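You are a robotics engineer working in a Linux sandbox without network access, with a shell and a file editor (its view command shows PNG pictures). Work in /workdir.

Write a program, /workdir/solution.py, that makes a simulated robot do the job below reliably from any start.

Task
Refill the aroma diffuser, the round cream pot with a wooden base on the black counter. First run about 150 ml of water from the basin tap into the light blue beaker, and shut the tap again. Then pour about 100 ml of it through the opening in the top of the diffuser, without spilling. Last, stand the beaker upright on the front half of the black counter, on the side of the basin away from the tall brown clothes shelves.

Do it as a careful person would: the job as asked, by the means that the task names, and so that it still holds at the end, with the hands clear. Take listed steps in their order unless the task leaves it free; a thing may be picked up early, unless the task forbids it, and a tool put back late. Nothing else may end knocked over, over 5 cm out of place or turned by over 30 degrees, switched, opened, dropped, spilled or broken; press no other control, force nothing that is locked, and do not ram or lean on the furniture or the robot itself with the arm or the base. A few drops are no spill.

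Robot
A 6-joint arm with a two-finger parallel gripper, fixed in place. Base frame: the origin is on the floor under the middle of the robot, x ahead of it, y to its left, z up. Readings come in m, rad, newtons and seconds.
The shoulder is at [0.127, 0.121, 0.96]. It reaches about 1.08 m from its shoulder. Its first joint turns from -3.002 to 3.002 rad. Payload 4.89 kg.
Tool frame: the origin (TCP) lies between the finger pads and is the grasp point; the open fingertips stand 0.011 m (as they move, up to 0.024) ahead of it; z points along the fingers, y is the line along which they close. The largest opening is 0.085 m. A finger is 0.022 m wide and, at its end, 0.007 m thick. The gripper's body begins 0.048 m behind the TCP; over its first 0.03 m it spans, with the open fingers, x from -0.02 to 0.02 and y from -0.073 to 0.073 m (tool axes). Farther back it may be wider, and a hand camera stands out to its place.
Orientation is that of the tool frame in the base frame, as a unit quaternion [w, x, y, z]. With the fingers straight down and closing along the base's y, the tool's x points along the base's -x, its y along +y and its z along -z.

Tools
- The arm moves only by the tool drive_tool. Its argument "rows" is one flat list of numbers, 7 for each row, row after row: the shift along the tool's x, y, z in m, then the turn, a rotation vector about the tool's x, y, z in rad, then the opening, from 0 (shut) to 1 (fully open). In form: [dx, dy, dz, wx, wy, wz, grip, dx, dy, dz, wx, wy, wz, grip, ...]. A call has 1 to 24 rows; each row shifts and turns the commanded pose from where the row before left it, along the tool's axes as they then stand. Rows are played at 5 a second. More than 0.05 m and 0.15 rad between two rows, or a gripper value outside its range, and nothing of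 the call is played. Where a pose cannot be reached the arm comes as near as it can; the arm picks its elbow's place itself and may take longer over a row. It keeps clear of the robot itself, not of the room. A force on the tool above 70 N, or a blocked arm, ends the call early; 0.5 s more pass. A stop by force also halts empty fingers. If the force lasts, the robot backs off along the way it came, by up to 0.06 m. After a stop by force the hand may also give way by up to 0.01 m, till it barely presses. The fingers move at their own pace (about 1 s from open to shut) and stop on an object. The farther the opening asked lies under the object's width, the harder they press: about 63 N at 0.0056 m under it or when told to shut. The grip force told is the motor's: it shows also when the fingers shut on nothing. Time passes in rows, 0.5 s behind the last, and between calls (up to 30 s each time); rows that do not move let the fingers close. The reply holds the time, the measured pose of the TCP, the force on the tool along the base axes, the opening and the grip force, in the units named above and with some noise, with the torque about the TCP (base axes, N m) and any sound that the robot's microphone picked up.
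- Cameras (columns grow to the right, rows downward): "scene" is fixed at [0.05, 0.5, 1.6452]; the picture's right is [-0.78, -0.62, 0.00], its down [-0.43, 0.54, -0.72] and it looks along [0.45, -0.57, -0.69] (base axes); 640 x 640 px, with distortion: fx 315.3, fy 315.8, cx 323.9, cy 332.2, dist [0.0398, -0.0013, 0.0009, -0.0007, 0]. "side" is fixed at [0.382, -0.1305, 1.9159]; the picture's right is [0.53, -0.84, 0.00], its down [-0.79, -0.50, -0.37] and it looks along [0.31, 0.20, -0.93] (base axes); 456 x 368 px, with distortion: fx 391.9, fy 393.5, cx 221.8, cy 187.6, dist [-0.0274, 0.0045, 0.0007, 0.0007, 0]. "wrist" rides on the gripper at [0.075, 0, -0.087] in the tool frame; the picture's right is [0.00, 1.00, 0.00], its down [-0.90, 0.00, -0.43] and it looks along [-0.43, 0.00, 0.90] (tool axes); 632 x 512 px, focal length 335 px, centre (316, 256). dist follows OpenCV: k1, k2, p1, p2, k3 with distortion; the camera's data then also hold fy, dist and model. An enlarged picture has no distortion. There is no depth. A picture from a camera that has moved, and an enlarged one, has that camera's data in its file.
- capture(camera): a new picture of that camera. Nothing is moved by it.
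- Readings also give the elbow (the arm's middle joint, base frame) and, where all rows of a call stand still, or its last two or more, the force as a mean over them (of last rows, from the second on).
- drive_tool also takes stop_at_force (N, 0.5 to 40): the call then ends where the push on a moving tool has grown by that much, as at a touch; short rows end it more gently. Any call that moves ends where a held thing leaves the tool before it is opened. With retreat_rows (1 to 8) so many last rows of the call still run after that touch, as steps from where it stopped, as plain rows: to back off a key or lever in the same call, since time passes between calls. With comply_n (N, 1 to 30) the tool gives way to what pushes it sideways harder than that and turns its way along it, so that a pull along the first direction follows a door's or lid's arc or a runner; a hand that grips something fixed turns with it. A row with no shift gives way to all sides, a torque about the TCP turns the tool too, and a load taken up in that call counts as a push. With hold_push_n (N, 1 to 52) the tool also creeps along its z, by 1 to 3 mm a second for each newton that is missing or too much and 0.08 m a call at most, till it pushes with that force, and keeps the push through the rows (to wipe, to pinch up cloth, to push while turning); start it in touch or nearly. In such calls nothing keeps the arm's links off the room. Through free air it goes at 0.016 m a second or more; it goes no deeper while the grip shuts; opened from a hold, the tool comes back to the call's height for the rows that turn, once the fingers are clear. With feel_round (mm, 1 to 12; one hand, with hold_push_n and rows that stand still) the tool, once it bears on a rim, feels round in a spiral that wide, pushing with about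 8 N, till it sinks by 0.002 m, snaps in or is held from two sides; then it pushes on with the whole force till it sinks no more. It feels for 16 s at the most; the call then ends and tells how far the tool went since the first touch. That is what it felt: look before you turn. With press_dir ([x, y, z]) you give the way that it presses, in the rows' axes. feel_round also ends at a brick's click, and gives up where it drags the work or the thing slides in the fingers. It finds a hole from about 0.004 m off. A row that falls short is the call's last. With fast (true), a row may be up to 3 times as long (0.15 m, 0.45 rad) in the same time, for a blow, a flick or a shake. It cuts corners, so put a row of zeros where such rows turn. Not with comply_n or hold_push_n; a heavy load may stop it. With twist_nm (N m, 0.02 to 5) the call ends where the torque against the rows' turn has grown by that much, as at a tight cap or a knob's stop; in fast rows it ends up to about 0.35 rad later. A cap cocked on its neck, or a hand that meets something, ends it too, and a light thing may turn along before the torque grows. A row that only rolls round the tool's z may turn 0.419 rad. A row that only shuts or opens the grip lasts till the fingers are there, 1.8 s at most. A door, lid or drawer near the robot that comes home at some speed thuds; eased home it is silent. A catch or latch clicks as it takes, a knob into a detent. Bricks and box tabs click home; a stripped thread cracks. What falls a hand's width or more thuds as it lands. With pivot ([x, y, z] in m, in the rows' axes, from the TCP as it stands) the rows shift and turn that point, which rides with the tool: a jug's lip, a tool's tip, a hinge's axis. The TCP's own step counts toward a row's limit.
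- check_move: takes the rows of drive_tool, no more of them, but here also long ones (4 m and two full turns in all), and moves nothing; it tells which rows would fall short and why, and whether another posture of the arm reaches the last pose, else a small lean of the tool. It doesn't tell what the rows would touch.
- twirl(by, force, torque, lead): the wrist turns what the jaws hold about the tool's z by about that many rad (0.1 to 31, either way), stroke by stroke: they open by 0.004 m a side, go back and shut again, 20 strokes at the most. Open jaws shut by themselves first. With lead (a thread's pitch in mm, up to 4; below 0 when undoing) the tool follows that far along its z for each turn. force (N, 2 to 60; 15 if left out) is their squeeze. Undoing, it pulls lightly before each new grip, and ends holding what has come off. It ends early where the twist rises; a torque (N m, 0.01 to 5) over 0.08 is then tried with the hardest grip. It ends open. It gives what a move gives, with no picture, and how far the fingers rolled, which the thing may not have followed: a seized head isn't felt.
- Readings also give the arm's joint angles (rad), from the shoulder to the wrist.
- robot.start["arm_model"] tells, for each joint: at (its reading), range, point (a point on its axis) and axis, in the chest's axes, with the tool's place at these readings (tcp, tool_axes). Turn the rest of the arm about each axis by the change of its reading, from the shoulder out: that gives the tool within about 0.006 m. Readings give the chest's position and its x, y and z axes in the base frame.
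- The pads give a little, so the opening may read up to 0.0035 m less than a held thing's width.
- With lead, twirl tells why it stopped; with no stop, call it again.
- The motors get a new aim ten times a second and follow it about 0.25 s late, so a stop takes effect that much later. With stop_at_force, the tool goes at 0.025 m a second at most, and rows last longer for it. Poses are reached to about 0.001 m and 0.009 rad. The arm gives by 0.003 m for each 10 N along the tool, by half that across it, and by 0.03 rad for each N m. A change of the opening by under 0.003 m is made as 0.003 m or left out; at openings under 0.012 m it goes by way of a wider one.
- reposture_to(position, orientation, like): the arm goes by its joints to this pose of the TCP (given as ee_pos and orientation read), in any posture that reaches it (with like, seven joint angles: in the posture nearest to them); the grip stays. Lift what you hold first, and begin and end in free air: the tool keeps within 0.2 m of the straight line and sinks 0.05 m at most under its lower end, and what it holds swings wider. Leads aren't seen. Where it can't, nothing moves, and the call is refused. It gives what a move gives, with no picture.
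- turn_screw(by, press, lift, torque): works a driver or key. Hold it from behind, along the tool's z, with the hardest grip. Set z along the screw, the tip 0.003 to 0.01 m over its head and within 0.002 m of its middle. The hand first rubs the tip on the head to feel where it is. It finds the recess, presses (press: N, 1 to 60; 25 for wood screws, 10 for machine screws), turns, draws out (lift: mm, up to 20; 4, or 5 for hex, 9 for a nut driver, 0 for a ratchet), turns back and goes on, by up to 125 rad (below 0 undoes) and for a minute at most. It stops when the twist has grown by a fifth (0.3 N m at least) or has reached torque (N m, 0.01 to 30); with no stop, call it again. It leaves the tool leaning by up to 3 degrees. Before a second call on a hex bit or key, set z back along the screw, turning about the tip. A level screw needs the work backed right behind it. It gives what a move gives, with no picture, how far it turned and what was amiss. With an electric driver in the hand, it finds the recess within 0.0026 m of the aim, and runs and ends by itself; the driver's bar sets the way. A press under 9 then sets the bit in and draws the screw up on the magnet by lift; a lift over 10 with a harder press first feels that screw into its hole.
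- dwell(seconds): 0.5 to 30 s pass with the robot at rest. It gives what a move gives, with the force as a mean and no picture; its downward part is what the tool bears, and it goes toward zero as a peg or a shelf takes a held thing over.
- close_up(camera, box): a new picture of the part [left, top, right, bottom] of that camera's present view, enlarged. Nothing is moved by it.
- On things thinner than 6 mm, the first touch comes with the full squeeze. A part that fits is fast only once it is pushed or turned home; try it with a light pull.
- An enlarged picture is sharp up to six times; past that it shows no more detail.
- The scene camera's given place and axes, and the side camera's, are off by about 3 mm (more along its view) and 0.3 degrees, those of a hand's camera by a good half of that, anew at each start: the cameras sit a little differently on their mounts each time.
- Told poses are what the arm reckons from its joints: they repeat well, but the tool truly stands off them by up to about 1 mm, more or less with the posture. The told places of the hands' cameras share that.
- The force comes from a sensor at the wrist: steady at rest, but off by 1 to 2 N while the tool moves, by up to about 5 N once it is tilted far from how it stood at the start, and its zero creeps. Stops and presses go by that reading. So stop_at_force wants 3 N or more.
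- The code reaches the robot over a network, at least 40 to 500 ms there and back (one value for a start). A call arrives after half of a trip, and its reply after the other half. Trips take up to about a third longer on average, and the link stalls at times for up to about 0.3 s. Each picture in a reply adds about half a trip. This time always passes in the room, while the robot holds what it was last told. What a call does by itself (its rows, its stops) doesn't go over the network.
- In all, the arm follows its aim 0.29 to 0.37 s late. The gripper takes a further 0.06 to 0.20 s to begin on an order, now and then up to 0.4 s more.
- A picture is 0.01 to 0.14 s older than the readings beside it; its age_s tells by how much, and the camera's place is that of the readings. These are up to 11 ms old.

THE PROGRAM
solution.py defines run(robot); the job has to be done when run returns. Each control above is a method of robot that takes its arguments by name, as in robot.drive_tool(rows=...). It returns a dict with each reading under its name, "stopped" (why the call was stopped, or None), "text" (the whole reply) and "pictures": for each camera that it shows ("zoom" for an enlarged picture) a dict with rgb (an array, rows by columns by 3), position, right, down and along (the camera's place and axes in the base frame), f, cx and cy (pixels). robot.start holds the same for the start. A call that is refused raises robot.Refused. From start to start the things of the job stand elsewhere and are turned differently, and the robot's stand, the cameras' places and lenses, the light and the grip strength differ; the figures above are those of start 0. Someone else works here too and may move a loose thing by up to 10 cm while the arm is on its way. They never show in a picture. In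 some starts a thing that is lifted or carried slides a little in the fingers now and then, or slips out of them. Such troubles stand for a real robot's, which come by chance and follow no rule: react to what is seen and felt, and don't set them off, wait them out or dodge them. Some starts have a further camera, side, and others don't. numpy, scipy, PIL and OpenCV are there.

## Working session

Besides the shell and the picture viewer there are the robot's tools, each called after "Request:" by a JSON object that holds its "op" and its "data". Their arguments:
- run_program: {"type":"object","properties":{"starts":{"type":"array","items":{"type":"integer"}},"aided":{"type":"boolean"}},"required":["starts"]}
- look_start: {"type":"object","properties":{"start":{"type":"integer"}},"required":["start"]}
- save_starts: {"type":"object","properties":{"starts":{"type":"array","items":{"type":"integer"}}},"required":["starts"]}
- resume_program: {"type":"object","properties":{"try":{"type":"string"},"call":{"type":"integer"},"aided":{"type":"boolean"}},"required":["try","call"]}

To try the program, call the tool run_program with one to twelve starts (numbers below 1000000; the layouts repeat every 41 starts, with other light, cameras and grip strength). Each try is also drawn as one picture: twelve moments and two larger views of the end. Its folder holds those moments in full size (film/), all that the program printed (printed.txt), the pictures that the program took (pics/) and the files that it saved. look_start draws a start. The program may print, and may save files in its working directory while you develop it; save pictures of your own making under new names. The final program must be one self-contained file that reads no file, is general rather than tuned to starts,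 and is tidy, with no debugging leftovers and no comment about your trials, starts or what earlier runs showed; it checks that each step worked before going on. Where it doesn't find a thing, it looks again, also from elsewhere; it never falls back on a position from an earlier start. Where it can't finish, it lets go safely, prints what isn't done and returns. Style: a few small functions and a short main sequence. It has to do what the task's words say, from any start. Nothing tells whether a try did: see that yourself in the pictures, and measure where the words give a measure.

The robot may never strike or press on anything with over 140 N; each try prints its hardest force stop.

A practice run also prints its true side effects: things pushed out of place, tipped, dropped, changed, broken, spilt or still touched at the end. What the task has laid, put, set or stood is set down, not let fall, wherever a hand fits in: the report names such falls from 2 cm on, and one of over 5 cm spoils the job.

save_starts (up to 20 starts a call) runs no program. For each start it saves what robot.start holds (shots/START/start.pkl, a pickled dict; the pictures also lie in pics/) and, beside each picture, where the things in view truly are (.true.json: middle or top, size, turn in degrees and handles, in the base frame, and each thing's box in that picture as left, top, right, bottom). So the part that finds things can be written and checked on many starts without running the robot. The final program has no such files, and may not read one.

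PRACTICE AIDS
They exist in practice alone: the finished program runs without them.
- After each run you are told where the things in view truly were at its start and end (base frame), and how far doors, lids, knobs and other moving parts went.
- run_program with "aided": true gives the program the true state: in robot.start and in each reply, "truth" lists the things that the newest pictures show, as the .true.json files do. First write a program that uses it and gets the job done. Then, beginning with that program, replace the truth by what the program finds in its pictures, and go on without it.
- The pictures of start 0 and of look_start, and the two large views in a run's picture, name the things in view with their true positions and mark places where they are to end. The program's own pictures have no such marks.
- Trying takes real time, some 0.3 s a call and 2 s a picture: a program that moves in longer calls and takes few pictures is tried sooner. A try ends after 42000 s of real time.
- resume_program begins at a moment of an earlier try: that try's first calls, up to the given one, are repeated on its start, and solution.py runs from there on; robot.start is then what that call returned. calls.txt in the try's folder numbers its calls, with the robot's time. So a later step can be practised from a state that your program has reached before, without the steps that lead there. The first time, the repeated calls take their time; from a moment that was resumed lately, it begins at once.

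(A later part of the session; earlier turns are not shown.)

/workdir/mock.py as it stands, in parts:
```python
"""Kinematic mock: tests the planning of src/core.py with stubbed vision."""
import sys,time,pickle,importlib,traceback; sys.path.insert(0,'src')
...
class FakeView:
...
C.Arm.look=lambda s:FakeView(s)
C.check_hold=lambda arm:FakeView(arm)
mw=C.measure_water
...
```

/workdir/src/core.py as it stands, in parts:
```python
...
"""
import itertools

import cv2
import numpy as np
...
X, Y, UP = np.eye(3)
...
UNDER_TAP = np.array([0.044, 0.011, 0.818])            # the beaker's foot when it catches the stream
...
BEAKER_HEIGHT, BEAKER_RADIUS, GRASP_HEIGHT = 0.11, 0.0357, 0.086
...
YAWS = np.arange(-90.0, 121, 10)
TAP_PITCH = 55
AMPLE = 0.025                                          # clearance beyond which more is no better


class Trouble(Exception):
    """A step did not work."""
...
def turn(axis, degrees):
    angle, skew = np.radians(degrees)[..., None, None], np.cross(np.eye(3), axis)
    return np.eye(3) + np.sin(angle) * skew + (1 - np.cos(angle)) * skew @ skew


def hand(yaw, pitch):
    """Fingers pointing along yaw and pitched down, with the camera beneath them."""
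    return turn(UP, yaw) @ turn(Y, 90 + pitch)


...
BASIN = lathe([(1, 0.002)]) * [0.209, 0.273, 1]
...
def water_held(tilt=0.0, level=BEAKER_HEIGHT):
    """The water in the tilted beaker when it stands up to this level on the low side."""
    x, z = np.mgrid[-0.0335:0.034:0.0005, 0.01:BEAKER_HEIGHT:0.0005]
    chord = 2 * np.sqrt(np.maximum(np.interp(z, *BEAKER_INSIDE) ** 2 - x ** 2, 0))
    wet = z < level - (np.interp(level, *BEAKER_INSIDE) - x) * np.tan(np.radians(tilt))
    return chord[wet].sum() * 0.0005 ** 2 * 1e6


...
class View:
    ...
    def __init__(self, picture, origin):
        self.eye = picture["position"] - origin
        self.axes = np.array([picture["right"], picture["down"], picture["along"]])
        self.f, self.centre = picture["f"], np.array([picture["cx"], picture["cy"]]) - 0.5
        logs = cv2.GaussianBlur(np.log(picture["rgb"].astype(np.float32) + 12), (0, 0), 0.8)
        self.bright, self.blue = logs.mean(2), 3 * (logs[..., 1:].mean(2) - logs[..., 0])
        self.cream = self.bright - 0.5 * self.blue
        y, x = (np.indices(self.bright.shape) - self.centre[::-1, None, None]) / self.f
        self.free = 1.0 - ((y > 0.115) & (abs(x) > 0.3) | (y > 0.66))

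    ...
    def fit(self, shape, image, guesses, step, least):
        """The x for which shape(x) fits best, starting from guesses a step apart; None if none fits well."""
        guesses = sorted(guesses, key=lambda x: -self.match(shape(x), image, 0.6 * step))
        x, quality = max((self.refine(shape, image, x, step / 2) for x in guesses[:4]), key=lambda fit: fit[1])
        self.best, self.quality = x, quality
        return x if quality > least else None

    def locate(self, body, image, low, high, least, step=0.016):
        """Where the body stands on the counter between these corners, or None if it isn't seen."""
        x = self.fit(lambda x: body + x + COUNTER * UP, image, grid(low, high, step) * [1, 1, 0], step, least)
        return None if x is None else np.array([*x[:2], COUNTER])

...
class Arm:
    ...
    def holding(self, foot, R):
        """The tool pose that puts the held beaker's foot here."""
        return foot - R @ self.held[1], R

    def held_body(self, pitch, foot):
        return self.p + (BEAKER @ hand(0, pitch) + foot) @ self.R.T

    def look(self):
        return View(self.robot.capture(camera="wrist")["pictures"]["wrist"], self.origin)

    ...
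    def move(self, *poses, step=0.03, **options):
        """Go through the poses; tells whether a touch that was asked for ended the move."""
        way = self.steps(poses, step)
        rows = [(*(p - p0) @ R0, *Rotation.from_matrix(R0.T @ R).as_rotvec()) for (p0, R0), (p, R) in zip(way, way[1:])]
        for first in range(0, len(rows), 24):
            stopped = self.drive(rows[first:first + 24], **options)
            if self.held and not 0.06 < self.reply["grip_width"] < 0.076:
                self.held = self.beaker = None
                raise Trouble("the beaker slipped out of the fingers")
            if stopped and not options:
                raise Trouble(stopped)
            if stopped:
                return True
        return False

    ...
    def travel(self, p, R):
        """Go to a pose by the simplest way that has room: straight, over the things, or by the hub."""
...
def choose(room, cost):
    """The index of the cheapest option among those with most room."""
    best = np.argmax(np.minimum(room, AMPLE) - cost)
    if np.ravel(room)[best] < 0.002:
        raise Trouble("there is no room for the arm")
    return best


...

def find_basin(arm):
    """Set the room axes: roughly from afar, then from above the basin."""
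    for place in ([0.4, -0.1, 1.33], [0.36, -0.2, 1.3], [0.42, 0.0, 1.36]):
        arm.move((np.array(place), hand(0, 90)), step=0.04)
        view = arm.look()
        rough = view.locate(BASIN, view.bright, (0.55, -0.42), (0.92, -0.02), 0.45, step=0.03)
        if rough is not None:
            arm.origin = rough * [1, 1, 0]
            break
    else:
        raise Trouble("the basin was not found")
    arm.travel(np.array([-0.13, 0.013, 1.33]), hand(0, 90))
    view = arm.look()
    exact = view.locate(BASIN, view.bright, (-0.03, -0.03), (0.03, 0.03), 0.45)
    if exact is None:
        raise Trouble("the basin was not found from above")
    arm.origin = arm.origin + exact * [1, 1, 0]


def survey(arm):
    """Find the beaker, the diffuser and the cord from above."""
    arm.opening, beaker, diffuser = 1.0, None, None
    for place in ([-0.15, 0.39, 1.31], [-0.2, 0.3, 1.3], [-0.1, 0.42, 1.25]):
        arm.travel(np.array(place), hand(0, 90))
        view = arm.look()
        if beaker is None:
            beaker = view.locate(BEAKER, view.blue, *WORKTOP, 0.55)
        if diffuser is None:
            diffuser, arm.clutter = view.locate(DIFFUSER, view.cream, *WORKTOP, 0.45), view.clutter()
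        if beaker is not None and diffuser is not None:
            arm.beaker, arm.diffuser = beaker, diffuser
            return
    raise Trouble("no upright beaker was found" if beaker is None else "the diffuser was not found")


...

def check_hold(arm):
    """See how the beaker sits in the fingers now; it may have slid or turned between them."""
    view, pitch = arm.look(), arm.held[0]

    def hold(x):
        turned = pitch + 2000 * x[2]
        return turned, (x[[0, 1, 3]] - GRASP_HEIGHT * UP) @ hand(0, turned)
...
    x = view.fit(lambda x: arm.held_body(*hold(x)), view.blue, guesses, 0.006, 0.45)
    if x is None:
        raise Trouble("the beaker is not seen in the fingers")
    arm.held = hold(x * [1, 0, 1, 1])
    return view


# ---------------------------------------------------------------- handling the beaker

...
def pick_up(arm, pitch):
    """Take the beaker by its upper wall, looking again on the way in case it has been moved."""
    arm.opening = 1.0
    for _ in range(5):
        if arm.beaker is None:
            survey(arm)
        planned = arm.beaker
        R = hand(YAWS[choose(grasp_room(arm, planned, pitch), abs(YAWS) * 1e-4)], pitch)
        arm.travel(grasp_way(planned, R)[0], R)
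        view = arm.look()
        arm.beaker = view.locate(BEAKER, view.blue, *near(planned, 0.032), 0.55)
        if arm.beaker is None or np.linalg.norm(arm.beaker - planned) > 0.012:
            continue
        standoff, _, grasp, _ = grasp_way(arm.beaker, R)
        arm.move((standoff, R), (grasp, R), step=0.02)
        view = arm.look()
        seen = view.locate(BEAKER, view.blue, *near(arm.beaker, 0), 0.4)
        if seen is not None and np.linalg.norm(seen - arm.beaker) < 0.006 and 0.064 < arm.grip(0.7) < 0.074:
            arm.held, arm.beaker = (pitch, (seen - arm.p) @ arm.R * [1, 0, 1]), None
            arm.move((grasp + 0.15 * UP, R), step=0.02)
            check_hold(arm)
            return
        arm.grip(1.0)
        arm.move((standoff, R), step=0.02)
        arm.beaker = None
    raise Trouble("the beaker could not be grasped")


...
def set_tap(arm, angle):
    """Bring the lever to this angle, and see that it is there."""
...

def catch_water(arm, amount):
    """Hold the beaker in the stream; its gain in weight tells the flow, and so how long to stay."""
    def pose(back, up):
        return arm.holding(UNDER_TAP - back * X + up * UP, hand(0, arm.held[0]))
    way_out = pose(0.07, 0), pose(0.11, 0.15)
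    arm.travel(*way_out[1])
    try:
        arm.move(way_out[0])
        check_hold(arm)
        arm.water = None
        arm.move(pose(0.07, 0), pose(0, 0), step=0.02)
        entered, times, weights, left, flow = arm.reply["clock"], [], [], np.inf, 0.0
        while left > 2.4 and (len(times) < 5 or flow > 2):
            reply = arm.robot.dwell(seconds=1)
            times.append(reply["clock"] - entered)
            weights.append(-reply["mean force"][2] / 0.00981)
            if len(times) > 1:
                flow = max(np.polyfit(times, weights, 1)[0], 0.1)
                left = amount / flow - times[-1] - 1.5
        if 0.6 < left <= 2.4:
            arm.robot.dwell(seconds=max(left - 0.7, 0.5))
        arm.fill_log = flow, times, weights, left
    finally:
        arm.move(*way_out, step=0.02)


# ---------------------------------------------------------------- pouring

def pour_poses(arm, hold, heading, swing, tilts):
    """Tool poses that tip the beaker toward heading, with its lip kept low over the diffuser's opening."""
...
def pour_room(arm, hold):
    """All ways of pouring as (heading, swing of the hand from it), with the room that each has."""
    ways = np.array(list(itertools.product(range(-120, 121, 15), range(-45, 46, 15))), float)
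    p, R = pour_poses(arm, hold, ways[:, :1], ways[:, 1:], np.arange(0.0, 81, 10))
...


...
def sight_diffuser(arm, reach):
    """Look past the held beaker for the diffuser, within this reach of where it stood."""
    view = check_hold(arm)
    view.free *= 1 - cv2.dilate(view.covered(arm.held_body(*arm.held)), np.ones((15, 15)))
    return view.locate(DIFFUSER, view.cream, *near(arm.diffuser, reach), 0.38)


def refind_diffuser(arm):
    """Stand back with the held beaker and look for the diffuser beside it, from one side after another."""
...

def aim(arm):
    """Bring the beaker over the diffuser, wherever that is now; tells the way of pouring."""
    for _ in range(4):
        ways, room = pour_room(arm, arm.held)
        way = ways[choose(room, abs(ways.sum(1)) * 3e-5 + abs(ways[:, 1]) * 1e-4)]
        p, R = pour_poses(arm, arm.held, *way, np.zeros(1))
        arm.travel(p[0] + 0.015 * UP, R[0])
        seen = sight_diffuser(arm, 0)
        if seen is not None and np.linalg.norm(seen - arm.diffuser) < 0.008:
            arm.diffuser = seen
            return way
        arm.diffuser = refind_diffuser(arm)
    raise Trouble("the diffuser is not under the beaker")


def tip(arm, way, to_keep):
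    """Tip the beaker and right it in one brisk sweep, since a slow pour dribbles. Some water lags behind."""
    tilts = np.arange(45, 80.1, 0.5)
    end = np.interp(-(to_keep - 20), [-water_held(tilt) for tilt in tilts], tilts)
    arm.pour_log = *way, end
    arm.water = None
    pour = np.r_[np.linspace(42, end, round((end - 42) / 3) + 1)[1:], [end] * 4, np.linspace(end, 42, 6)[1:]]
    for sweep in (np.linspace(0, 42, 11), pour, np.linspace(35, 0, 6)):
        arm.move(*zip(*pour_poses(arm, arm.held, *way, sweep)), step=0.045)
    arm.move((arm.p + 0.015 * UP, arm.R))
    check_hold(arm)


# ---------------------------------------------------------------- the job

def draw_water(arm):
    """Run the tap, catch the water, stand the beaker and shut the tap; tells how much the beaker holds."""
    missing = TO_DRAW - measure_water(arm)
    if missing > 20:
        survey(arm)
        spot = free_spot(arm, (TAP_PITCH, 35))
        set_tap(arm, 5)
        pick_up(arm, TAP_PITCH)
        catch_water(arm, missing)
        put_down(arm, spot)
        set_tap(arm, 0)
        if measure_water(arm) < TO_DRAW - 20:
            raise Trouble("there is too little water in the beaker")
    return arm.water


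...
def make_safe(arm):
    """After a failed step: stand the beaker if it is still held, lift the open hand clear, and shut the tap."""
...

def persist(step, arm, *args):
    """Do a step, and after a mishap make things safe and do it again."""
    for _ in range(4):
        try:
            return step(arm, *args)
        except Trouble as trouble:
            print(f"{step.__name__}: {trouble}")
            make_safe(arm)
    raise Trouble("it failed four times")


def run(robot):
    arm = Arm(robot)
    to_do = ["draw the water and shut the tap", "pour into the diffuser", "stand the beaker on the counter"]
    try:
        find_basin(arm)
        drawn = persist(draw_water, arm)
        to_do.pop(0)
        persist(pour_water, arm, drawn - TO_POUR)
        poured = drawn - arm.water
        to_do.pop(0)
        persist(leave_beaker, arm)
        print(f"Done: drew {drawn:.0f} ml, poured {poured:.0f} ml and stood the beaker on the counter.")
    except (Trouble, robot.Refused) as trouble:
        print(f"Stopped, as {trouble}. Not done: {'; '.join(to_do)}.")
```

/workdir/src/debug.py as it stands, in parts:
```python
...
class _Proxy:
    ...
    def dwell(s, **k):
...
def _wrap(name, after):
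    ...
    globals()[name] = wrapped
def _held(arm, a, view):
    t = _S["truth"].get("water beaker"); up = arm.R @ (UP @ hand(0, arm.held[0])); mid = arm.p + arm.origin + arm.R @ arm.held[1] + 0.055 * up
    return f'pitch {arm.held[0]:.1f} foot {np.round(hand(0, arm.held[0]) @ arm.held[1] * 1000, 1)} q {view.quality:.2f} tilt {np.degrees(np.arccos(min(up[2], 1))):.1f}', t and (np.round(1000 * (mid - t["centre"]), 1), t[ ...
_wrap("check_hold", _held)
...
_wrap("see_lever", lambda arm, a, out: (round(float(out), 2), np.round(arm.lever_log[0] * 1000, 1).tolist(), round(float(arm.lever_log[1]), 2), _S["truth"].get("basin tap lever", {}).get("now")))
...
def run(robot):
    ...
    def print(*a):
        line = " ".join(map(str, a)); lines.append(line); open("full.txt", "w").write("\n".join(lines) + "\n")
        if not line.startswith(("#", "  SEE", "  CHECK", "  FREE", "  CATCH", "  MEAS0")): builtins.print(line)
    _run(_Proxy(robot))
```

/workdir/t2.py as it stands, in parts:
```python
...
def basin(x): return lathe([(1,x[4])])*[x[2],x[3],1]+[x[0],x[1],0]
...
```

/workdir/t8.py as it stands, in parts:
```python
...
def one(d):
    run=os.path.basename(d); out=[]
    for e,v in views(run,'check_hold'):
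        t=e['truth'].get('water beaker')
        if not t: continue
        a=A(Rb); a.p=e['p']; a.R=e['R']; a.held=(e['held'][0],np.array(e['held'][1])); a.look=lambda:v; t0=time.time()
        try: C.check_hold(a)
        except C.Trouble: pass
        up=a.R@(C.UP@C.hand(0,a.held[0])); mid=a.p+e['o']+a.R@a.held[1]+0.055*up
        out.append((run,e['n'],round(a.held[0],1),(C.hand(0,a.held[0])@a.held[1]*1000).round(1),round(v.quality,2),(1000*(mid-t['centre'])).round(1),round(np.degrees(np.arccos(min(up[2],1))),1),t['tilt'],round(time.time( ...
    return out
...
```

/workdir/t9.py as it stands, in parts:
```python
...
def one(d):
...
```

View /tmp/a.png

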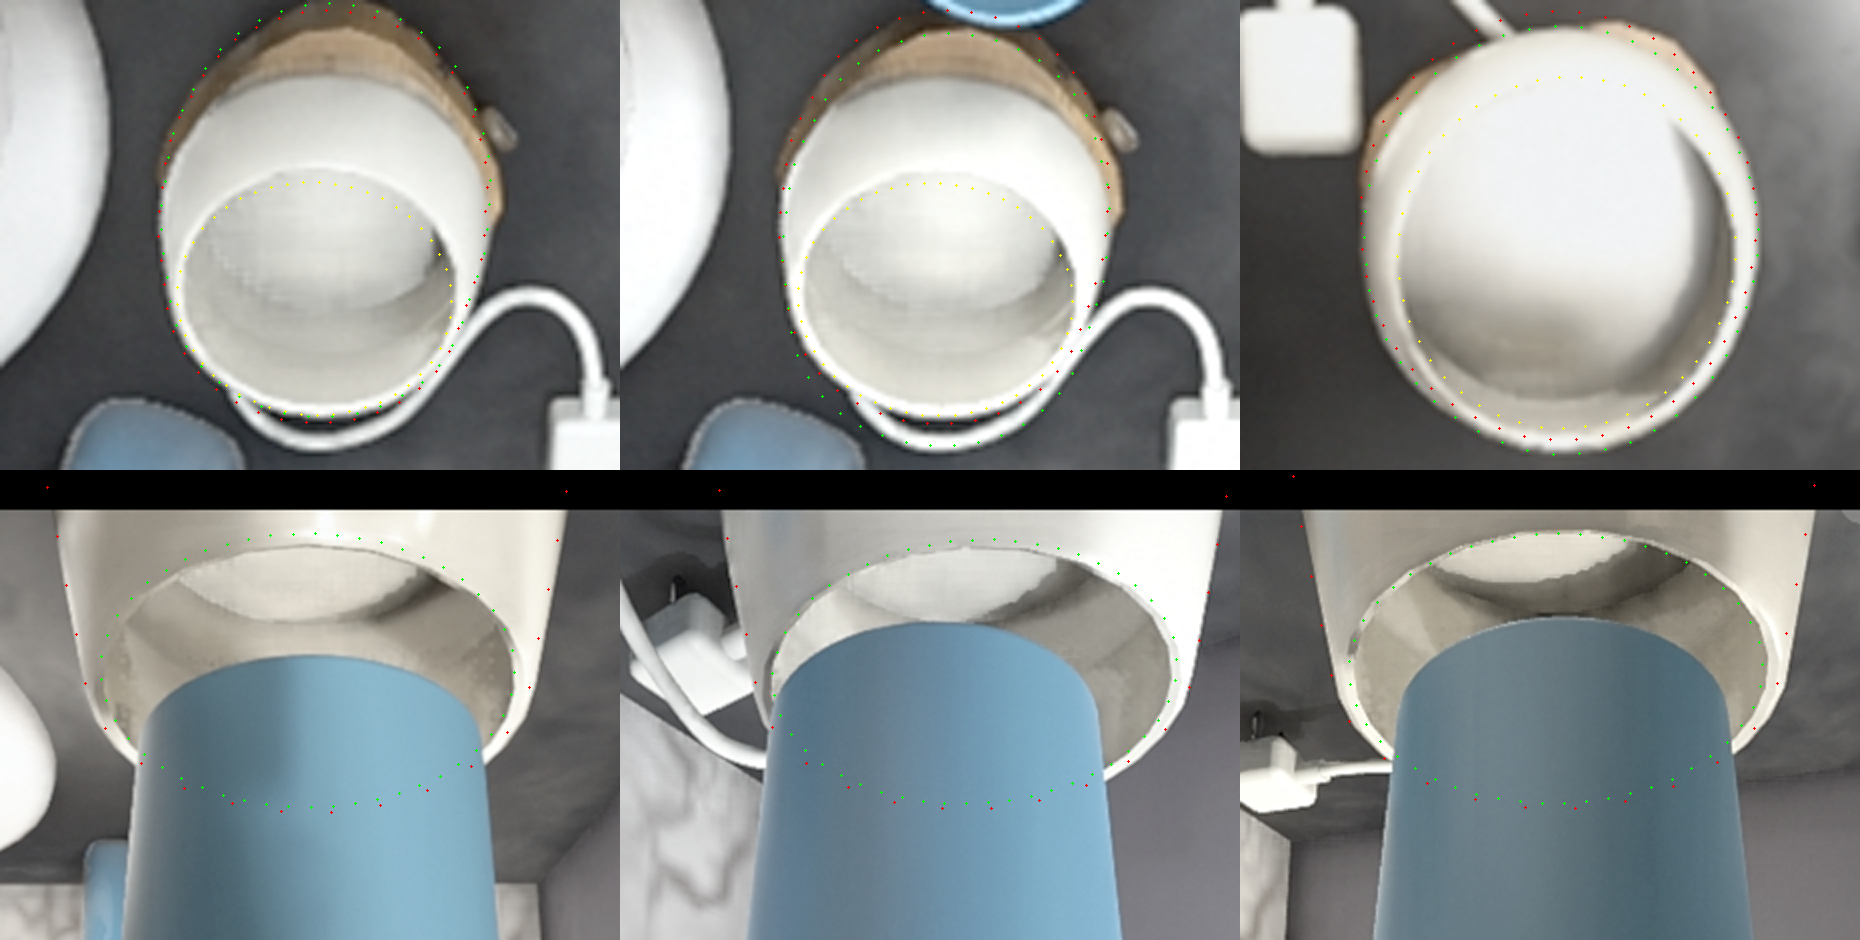

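```bash
cd /workdir && python3 - <<'E'
s=open('src/core.py').read()
def rep(a,b,n=1):
    global s
    assert s.count(a)>=1,a
    s=s.replace(a,b)
def between(a,b,new):
    global s
    i=s.index(a); j=s.index(b,i); s=s[:i]+new+s[j:]
rep("import itertools\n","import itertools\nimport time\n")
rep("        self.cream = self.bright - 0.5 * self.blue\n",
    "        self.cream = cv2.morphologyEx(self.bright - 0.5 * self.blue, cv2.MORPH_OPEN, np.ones((7, 7)))    # without the cord\n")
rep("not 0.06 < self.reply","not 0.063 < self.reply")
rep("TAP_PITCH = 55\n","TAP_PITCH = 55\nTAP_ANGLE, TAP_FLOW = 5, 9.4\n")
between("def find_basin(arm):","def survey(arm):",'''def find_basin(arm):
    """Set the room axes: roughly from afar, then from above the basin."""
    for place in ([0.4, -0.1, 1.33], [0.36, -0.2, 1.3], [0.42, 0.0, 1.36]):
        arm.origin = np.zeros(3)
        arm.move((np.array(place), hand(0, 90)), step=0.04)
        view = arm.look()
        rough = view.locate(BASIN, view.bright, (0.55, -0.42), (0.92, -0.02), 0.45, step=0.03)
        if rough is None:
            continue
        arm.origin = rough * [1, 1, 0]
        arm.travel(np.array([-0.13, 0.013, 1.33]), hand(0, 90))
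        view = arm.look()
        exact = view.locate(BASIN, view.bright, (-0.03, -0.03), (0.03, 0.03), 0.45)
        if exact is not None:
            arm.origin = (rough + exact) * [1, 1, 0]
            return
    raise Trouble("the basin was not found")


''')
between("def check_hold(arm):","# ---------------------------------------------------------------- handling the beaker",'''def see_hold(arm, view):
    """Note how the beaker has slid or turned between the fingers; tells whether it still sits well."""
    pitch = arm.held[0]

    def hold(x):
        turned = pitch + 2000 * x[2]
        return turned, (x[[0, 1, 3]] - GRASP_HEIGHT * UP) @ hand(0, turned)
    guesses = np.mgrid[-0.008:0.009:0.008, 0:1, -0.004:0.005:0.002, -0.024:0.025:0.006].reshape(4, -1).T
    x = view.fit(lambda x: arm.held_body(*hold(x)), view.blue, guesses, 0.006, 0.45)
    if x is not None:
        arm.held = hold(x * [1, 0, 1, 1])
    return x is not None and x[3] > -0.013 and 26 < arm.held[0] < 64


def check_hold(arm):
    view = arm.look()
    if not see_hold(arm, view):
        raise Trouble("the beaker has slid too far in the fingers")
    return view


''')
rep("""step=0.02)
    check_hold(arm)
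    R = hand(yaw, arm.held[0])""","""step=0.02)
    see_hold(arm, arm.look())
    R = hand(yaw, arm.held[0])""")
between("def catch_water(arm, amount):","# ---------------------------------------------------------------- pouring",'''def await_water(arm, amount):
    """Stay in the stream for this amount. The force sensor creeps, so the tap's rated flow counts too."""
    entered, times, weights, left, flow = arm.reply["clock"], [], [], np.inf, TAP_FLOW
    while left > 2 and flow > 2:
        reply = arm.robot.dwell(seconds=1)
        times.append(reply["clock"] - entered)
        weights.append(-reply["mean force"][2] / 0.00981)
        if times[-1] > 6:
            weighed = np.polyfit(times, weights, 1)[0]
            flow = weighed if abs(weighed - TAP_FLOW) > 3 else (weighed + 4 * TAP_FLOW) / 5
        left = amount / max(flow, 2) - times[-1] - 1.7
    arm.fill_log = np.polyfit(times, weights, 1)[0], times, weights, left
    time.sleep(np.clip(left, 0, 2))


def catch_water(arm, amount):
    """Bring the beaker down into the basin, hold it in the stream, and lift it out again."""
    def pose(back, up):
        return arm.holding(UNDER_TAP - back * X + up * UP, hand(0, arm.held[0]))
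    arm.travel(*pose(0.11, 0.15))
    check_hold(arm)
    try:
        arm.move(pose(0.07, 0))
        check_hold(arm)
        arm.water = None
        arm.move(pose(0.07, 0), pose(0, 0), step=0.02)
        await_water(arm, amount)
    finally:
        arm.move(*[(p, arm.R) for p in way_out], step=0.02)
    check_hold(arm)


''')
rep("""    check_hold(arm)
    try:
        arm.move(pose(0.07, 0))""","""    check_hold(arm)
    way_out = pose(0.07, 0), pose(0.11, 0.15)
    try:
        arm.move(way_out[0])""")
rep("""        arm.move(*[(p, arm.R) for p in way_out], step=0.02)
    check_hold(arm)
""","""        arm.move(*way_out, step=0.02)
    see_hold(arm, arm.look())
""")
between("def aim(arm):","# ---------------------------------------------------------------- the job",'''def aim(arm):
    """Bring the beaker over the diffuser, wherever that is now; tells the way of pouring."""
    moved = np.inf
    for _ in range(4):
        ways, room = pour_room(arm, arm.held)
        way = ways[choose(room, abs(ways.sum(1)) * 3e-5 + abs(ways[:, 1]) * 1e-4)]
        p, R = pour_poses(arm, arm.held, *way, np.zeros(1))
        arm.travel(p[0] + 0.02 * UP, R[0])
        seen = sight_diffuser(arm, 0)
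        if moved < 0.015 or seen is not None and np.linalg.norm(seen - arm.diffuser) < 0.01:
            return way
        seen = refind_diffuser(arm)
        moved = np.linalg.norm(seen - arm.diffuser)
        arm.diffuser = (seen + arm.diffuser) / 2 if moved < 0.015 else seen
    raise Trouble("the diffuser is not under the beaker")


def tip(arm, way, to_keep):
    """Tip the beaker and right it in one brisk sweep, since a slow pour dribbles."""
    tilts = np.arange(45, 80.1, 0.5)
    lagging = 8 + 0.28 * to_keep                      # water that has no time to run out
    end = np.interp(lagging - to_keep, [-water_held(tilt) for tilt in tilts], tilts)
    arm.pour_log = *way, end
    pour = np.r_[np.linspace(42, end, round((end - 42) / 3) + 1)[1:], [end] * 4, np.linspace(end, 42, 6)[1:]]
    arm.water = None
    for sweep in (np.linspace(0, 42, 11), pour, np.linspace(35, 0, 6)):
        arm.move(*zip(*pour_poses(arm, arm.held, *way, sweep)), step=0.045)
        see_hold(arm, arm.look())
    arm.move((arm.p + 0.02 * UP, arm.R))


''')
rep("set_tap(arm, 5)","set_tap(arm, TAP_ANGLE)")
between("def persist(step","def run(robot)",'''def persist(step, arm, *args):
    """Do a step, and after a mishap make things safe and do it again."""
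    for attempt in range(6):
        try:
            if attempt:
                make_safe(arm)
            return step(arm, *args)
        except Trouble as trouble:
            print(f"{step.__name__}: {trouble}")
    make_safe(arm)
    raise Trouble("the step failed again and again")


''')
open('src/core.py','w').write(s)
d=open('src/debug.py').read()
d=d.replace('''def _held(arm, a, view):
''','''def _held(arm, a, ok):
    view = a[0]
''').replace('_wrap("check_hold", _held)','_wrap("see_hold", _held)').replace('"  CHECK"','"  SEE_HOLD"')
open('src/debug.py','w').write(d)
m=open('mock.py').read()
m=m.replace("C.check_hold=lambda arm:FakeView(arm)","C.see_hold=lambda arm,v:True\nC.time=type('T',(),{'sleep':lambda s:0})")
open('mock.py','w').write(m)
E
python3 mock.py 2>&1 | grep -v ^Done | cut -c1-150 | awk '{print}' | grep -v "(12, 'travel<aim'), (12" ; python3 t9.py 015 | cut -c1-60
```

```text
0 B [-0.15  0.56] D [0.01 0.33] end [-0.16  0.43] pour [-75.  15.  77.] [(17, 'travel<aim'), (17, 'travel<put_down')] t 124 jump 0.29 cpu 1.1
1 B [-0.15  0.57] D [0.   0.52] end [-0.15  0.43] pour [-15.  30.  77.] [(8, 'aim<pour_water'), (9, 'pouring_pitch<pour_water')] t 123 jump 0.3 cpu 1.
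2 B [-0.16  0.45] D [0.02 0.37] end [-0.15  0.43] pour [ 75. -15.  77.] [(17, 'travel<aim'), (17, 'travel<put_down')] t 123 jump 0.29 cpu 1.1
3 B [-0.24  0.52] D [-0.05  0.41] end [-0.17  0.43] pour [75.  0. 77.] [(17, 'travel<aim'), (17, 'travel<put_down')] t 126 jump 0.29 cpu 1.1
4 B [-0.19  0.45] D [0.01 0.36] end [-0.15  0.43] pour [ 75. -15.  77.] [(17, 'travel<aim'), (17, 'travel<put_down')] t 123 jump 0.3 cpu 1.3
5 B [-0.25  0.53] D [-0.05  0.45] end [-0.17  0.4 ] pour [75.  0. 77.] [(17, 'travel<aim'), (17, 'travel<put_down')] t 124 jump 0.29 cpu 1.3
6 B [-0.16  0.47] D [0.   0.36] end [-0.16  0.43] pour [-60.  15.  77.] [(17, 'travel<aim'), (17, 'travel<put_down')] t 122 jump 0.28 cpu 1.2
7 B [-0.16  0.49] D [-0.01  0.37] end [-0.16  0.43] pour [ 60. -15.  77.] [(17, 'travel<aim'), (17, 'travel<put_down')] t 123 jump 0.3 cpu 1.2
8 B [-0.26  0.49] D [-0.04  0.44] end [-0.17  0.43] pour [75.  0. 77.] [(17, 'travel<aim'), (17, 'travel<put_down')] t 127 jump 0.29 cpu 1.2
9 B [-0.24  0.49] D [-0.04  0.33] end [-0.15  0.43] pour [75.  0. 77.] [(17, 'travel<aim'), (17, 'travel<put_down')] t 126 jump 0.3 cpu 1.3
10 B [-0.12  0.53] D [-0.2   0.34] end [-0.13  0.49] pour [ 0.  0. 77.] [(17, 'travel<aim'), (17, 'travel<put_down')] t 125 jump 0.23 cpu 1.2
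11 B [0.02 0.46] D [-0.2   0.53] end [-0.14  0.43] pour [15. 15. 77.] [(17, 'travel<aim'), (17, 'travel<put_down')] t 125 jump 0.28 cpu 1.2
12 B [-0.18  0.55] D [-0.17  0.41] end [-0.06  0.35] pour [ 0.  0. 77.] [(16, 'pick_up<draw_water'), (17, 'travel<aim')] t 129 jump 0.25 cpu 1.2
13 B [-0.17  0.3 ] D [-0.03  0.49] end [-0.15  0.43] pour [-30.  30.  77.] [(9, 'aim<pour_water'), (9, 'pouring_pitch<pour_water')] t 120 jump 0.28 cp
14 B [-0.18  0.51] D [-0.02  0.38] end [-0.15  0.43] pour [90.  0. 77.] [(17, 'travel<aim'), (17, 'travel<put_down')] t 126 jump 0.29 cpu 0.9
15 B [-0.2   0.55] D [-0.11  0.42] end [-0.23  0.45] pour [ 0.  0. 77.] [(17, 'travel<aim'), (17, 'travel<put_down')] t 124 jump 0.26 cpu 1.0
16 B [-0.2   0.32] D [0.02 0.48] end [-0.15  0.43] pour [-30.  30.  77.] [(9, 'aim<pour_water'), (9, 'pouring_pitch<pour_water')] t 121 jump 0.3 cpu 1
17 B [-0.15  0.53] D [-0.14  0.32] end [-0.18  0.44] pour [ 0.  0. 77.] [(17, 'travel<aim'), (17, 'travel<put_down')] t 126 jump 0.23 cpu 1.0
18 B [-0.21  0.29] D [-0.15  0.52] end [-0.15  0.39] pour [ 0. 15. 77.] [(17, 'travel<aim'), (17, 'travel<put_down')] t 121 jump 0.29 cpu 1.2
19 B [-0.14  0.49] D [-0.01  0.49] end [-0.15  0.43] pour [-30.  30.  77.] [(9, 'aim<pour_water'), (10, 'pouring_pitch<pour_water')] t 124 jump 0.3 cp
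20 B [-0.01  0.35] D [-0.06  0.52] end [-0.16  0.43] pour [-15.  15.  77.] [(8, 'aim<pour_water'), (8, 'travel<aim')] t 120 jump 0.3 cpu 0.9
21 B [-0.25  0.37] D [0.03 0.4 ] end [-0.16  0.43] pour [ 75. -15.  77.] [(17, 'travel<aim'), (17, 'travel<put_down')] t 123 jump 0.3 cpu 1.0
22 B [-0.21  0.48] D [-0.    0.42] end [-0.15  0.43] pour [ 60. -15.  77.] [(17, 'travel<aim'), (17, 'travel<put_down')] t 123 jump 0.3 cpu 1.0
23 B [-0.24  0.31] D [-0.03  0.5 ] end [-0.16  0.43] pour [-30.  30.  77.] [(9, 'aim<pour_water'), (9, 'pouring_pitch<pour_water')] t 121 jump 0.29 cp
24 B [-0.21  0.44] D [-0.07  0.43] end [-0.19  0.43] pour [60.  0. 77.] [(17, 'travel<aim'), (17, 'travel<put_down')] t 124 jump 0.27 cpu 1.4
25 B [-0.16  0.54] D [0.01 0.38] end [-0.15  0.43] pour [ 75. -15.  77.] [(17, 'travel<aim'), (17, 'travel<put_down')] t 125 jump 0.3 cpu 1.4
26 B [-0.18  0.48] D [-0.04  0.45] end [-0.17  0.43] pour [75.  0. 77.] [(17, 'travel<aim'), (17, 'travel<put_down')] t 124 jump 0.29 cpu 1.2
27 B [-0.21  0.52] D [-0.04  0.5 ] end [-0.15  0.43] pour [-30.  30.  77.] [(9, 'aim<pour_water'), (9, 'pouring_pitch<pour_water')] t 123 jump 0.3 cpu
28 B [-0.23  0.51] D [-0.13  0.32] end [-0.18  0.44] pour [ 0.  0. 77.] [(17, 'travel<aim'), (17, 'travel<put_down')] t 126 jump 0.28 cpu 1.4
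29 B [-0.03  0.47] D [-0.21  0.5 ] end [-0.11  0.4 ] pour [ 0.  0. 77.] [(17, 'travel<aim'), (17, 'travel<put_down')] t 126 jump 0.25 cpu 1.4
30 B [-0.22  0.3 ] D [-0.05  0.42] end [-0.17  0.45] pour [75.  0. 77.] [(17, 'travel<aim'), (17, 'travel<put_down')] t 123 jump 0.29 cpu 1.3
31 B [-0.19  0.31] D [-0.05  0.53] end [-0.15  0.43] pour [-15.  30.  77.] [(9, 'aim<pour_water'), (9, 'pouring_pitch<pour_water')] t 121 jump 0.29 cp
32 B [-0.13  0.38] D [-0.18  0.54] end [-0.14  0.43] pour [30. 15. 77.] [(14, 'aim<pour_water'), (14, 'pouring_pitch<pour_water')] t 123 jump 0.23 cpu
33 B [-0.22  0.5 ] D [0.02 0.34] end [-0.15  0.43] pour [ 75. -15.  77.] [(17, 'travel<aim'), (17, 'travel<put_down')] t 125 jump 0.29 cpu 1.4
34 B [-0.25  0.49] D [-0.03  0.49] end [-0.15  0.43] pour [-30.  30.  77.] [(9, 'aim<pour_water'), (9, 'pouring_pitch<pour_water')] t 123 jump 0.29 cp
35 B [-0.19  0.51] D [-0.02  0.47] end [-0.16  0.43] pour [105. -15.  77.] [(17, 'travel<aim'), (17, 'travel<put_down')] t 127 jump 0.29 cpu 1.1
36 B [-0.22  0.57] D [0.01 0.44] end [-0.15  0.42] pour [ 75. -15.  77.] [(8, 'travel<catch_water'), (17, 'travel<aim')] t 125 jump 0.3 cpu 1.1
37 B [-0.14  0.32] D [-0.06  0.46] end [-0.17  0.4 ] pour [60.  0. 77.] [(17, 'travel<aim'), (17, 'travel<put_down')] t 121 jump 0.29 cpu 1.1
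38 B [-0.2   0.53] D [0.   0.33] end [-0.16  0.42] pour [-60.  15.  77.] [(17, 'travel<aim'), (17, 'travel<put_down')] t 123 jump 0.29 cpu 1.0
39 B [-0.23  0.36] D [-0.14  0.5 ] end [-0.2   0.38] pour [ 0.  0. 77.] [(17, 'travel<aim'), (17, 'travel<put_down')] t 122 jump 0.28 cpu 1.0
40 B [-0.15  0.4 ] D [-0.02  0.45] end [-0.15  0.43] pour [90.  0. 77.] [(17, 'travel<aim'), (17, 'travel<put_down')] t 124 jump 0.3 cpu 0.9multiprocessing.pool.RemoteTraceback: 
"""
Traceback (most recent call last):
  File "/workdir/t9.py", line 15, in one
    C.check_hold(a); v.free*=1-cv2.dilate(v.covered(a.held_body(*a.held)),np.ones((15,15)))
    ~~~~~~~~~~~~^^^
  File "/workdir/src/core.py", line 395, in check_hold
    raise Trouble("the beaker has slid too far in the fingers")
core.Trouble: the beaker has slid too far in the fingers
"""

The above exception was the direct cause of the following exception:

Traceback (most recent call last):
  File "/workdir/t9.py", line 26, in <module>
    with Pool(2) as P: R=sum(P.map(one,sorted(sum([glob.glob(f'runs/{a}_start*') for a in sys.argv[1:]],[]))),[])
                             ~~~~~^^^^^^^^^^^^^^^^^^^^^^^^^^^^^^^^^^^^^^^^^^^^^^^^^^^^^^^^^^^^^^^^^^^^^^^^^^^
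core.Trouble: the beaker has slid too far in the fingers
```

```bash
cd /workdir && sed -i 's/C.check_hold(a);/C.see_hold(a,v);/' t9.py && sed -i 's/try: C.check_hold(a)/try: C.see_hold(a,v)/' t8.py && python3 t9.py 015 | cut -c1-70
cat > jit.py <<'E'
import mock as M, numpy as np, sys, io, contextlib
C=M.C
rng=np.random.default_rng(int(sys.argv[1])); which=sys.argv[2]
def ok(P,r):
    return -0.293+r*.8<P[0]<0.222-r and P[1]<0.615-r and (P[0]/(0.209+r))**2+(P[1]/(0.273+r))**2>1 and np.hypot(P[0]-.177,P[1]-.28)>r+.04
def jitter(B,D):
    while True:
        d=rng.uniform(0.04,0.1)*C.turn(C.UP,rng.uniform(0,360))@C.X
        b,dd=(B+d,D) if which=='B' else (B,D+d)
        if (ok(b,0.045) if which=='B' else ok(dd,0.07)) and np.linalg.norm(b-dd)>0.115: return b,dd
bad=0
for i in list(range(41))*2:
    f=io.StringIO()
    with contextlib.redirect_stdout(f): M.one(i,jitter)
    t=f.getvalue()
    if not t.startswith('Done'): bad+=1; print(t.split('\n')[0][:60],'|',t.strip().split('\n')[-1][:170])
print('bad',bad)
E
python3 jit.py 0 B & python3 jit.py 1 D > /tmp/jd.txt; wait; cat /tmp/jd.txt
```

```text
015_start12 69 aim 0.35 [2.9 1. ] neg [0.029999999329447746, 0.0299999
015_start13 68 aim 0.46 [-2.2 -1.8] neg [0.009999999776482582, 0.01999
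015_start20 69 aim 0.34 [-0.8  0.6] neg [0.09000000357627869, 0.239999
015_start29 68 aim 0.54 [0.6 0. ] neg [0.07000000029802322, 0.07999999
015_start3 69 aim 0.53 [-0.4  0.7] neg [0.03999999910593033, 0.2399999
015_start36 69 aim 0.43 [1.6 1.8] neg [0.15000000596046448, 0.15000000
015_start4 69 aim 0.46 [-1.5  1.8] neg [0.14000000059604645, 0.2000000
015_start5 68 aim 0.52 [0.9 2.9] neg [0.07000000029802322, 0.079999998
015_start6 67 aim 0.2 [16.1 -2.7] neg [0.009999999776482582, 0.0299999
015_start6 71 aim 0.11 [14.9 -5.4] neg [0.019999999552965164, 0.019999
015_start6 75 aim 0.11 [18.6 -8.2] neg [0.029999999329447746, 0.029999
015_start6 79 aim 0.11 [10.4 -3.4] neg [0.019999999552965164, 0.029999
015_start6 100 aim 0.24 [14.2 -4.8] neg [0.03999999910593033, 0.039999
015_start6 104 aim 0.22 [13.  -3.4] neg [0.029999999329447746, 0.03999
015_start6 108 aim 0.22 [ 8.8 -1. ] neg [0.019999999552965164, 0.02999
015_start7 71 aim 0.54 [3.3 0.7] neg [0.12999999523162842, 0.189999997
015_start8 69 aim 0.47 [-0.9 -2.8] neg [0.029999999329447746, 0.050000
015_start9 71 aim 0.49 [-0.6  2.1] neg [0.05000000074505806, 0.2399999
015_start6 69 refind 0.62 [-2.9 -3.3]
015_start6 73 refind 0.62 [-3.1 -3.6]
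015_start6 77 refind 0.62 [-2.4 -2.7]
015_start6 81 refind 0.63 [-3.5 -3.9]
015_start6 102 refind 0.64 [-4.4 -5.3]
015_start6 106 refind 0.66 [-5.  -5.8]
015_start6 110 refind 0.67 [-4.5 -5.1]
015_start12 6 survey 0.79 [4.1 0.9]
015_start12 84 survey 0.79 [4.3 0.7]
015_start4 84 survey 0.7 [5.5 2.2]
015_start4 88 survey 0.71 [6.2 2.1]
bad 0
pour_water: there is no room for the arm | 1 B [-0.15  0.57] D [0.07 0.54] end [-0.15  0.43] pour 0 [(9, 'travel<catch_water'), (31, 'pick_up<draw_water')] t 97 jump 0.1 cpu 0.9
pour_water: there is no room for the arm | 27 B [-0.21  0.52] D [0.05 0.53] end [-0.15  0.43] pour 0 [(28, 'pick_up<draw_water'), (28, 'travel<catch_water')] t 98 jump 0.1 cpu 1.1
draw_water: there is no room for the arm | 1 B [-0.15  0.57] D [-0.05  0.5 ] end [-0.15  0.57] pour 0 [(26, 'free_spot<draw_water'), (26, 'free_spot<draw_water')] t 174 jump 0.09 cpu 3.2
draw_water: there is no room for the arm | 17 B [-0.15  0.53] D [-0.14  0.42] end [-0.15  0.53] pour 0 [(27, 'free_spot<draw_water'), (27, 'free_spot<draw_water')] t 175 jump 0.11 cpu 3.5
bad 4
```

```bash
cd /workdir && python3 - <<'E'
s=open('src/core.py').read()
def rep(a,b):
    global s
    assert s.count(a)==1,a
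    s=s.replace(a,b)
rep("""        if moved < 0.015 or seen is not None and np.linalg.norm(seen - arm.diffuser) < 0.01:
            return way
""","""        if seen is not None and np.linalg.norm(seen - arm.diffuser) < 0.012:
            arm.diffuser = seen
            return way
        if moved < 0.015:                             # hard to make out from here, but seen in place from beside
            return way
""")
rep("reach), 0.38)","reach), 0.45 if reach else 0.33)")
rep("guesses, 0.006, 0.45)","guesses, 0.006, 0.53)")
open('src/core.py','w').write(s)
d=open('src/debug.py').read()
d=d.replace('_wrap("measure_water", lambda arm, a, out: (round(float(out), 1), np.round(getattr(arm, "level_log", 0), 4)))','_wrap("measure_water", lambda arm, a, out: (round(float(out), 1), np.round(getattr(arm, "level_log", 0), 4).tolist()))')
d=d.replace('"  MEAS0"','"  MEAS"')
open('src/debug.py','w').write(d)
E
python3 mock.py 0 6 | cut -c1-150; cat src/core.py src/debug.py > solution.py && python3 -c "import solution"
```

```text
Done: drew 150 ml, poured 100 ml and stood the beaker on the counter.
0 B [-0.15  0.56] D [0.01 0.33] end [-0.16  0.43] pour [-75.  15.  77.] [(17, 'travel<aim'), (17, 'travel<put_down')] t 124 jump 0.29 cpu 1.2
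Done: drew 150 ml, poured 100 ml and stood the beaker on the counter.
6 B [-0.16  0.47] D [0.   0.36] end [-0.16  0.43] pour [-60.  15.  77.] [(17, 'travel<aim'), (17, 'travel<put_down')] t 122 jump 0.28 cpu 1.1
```

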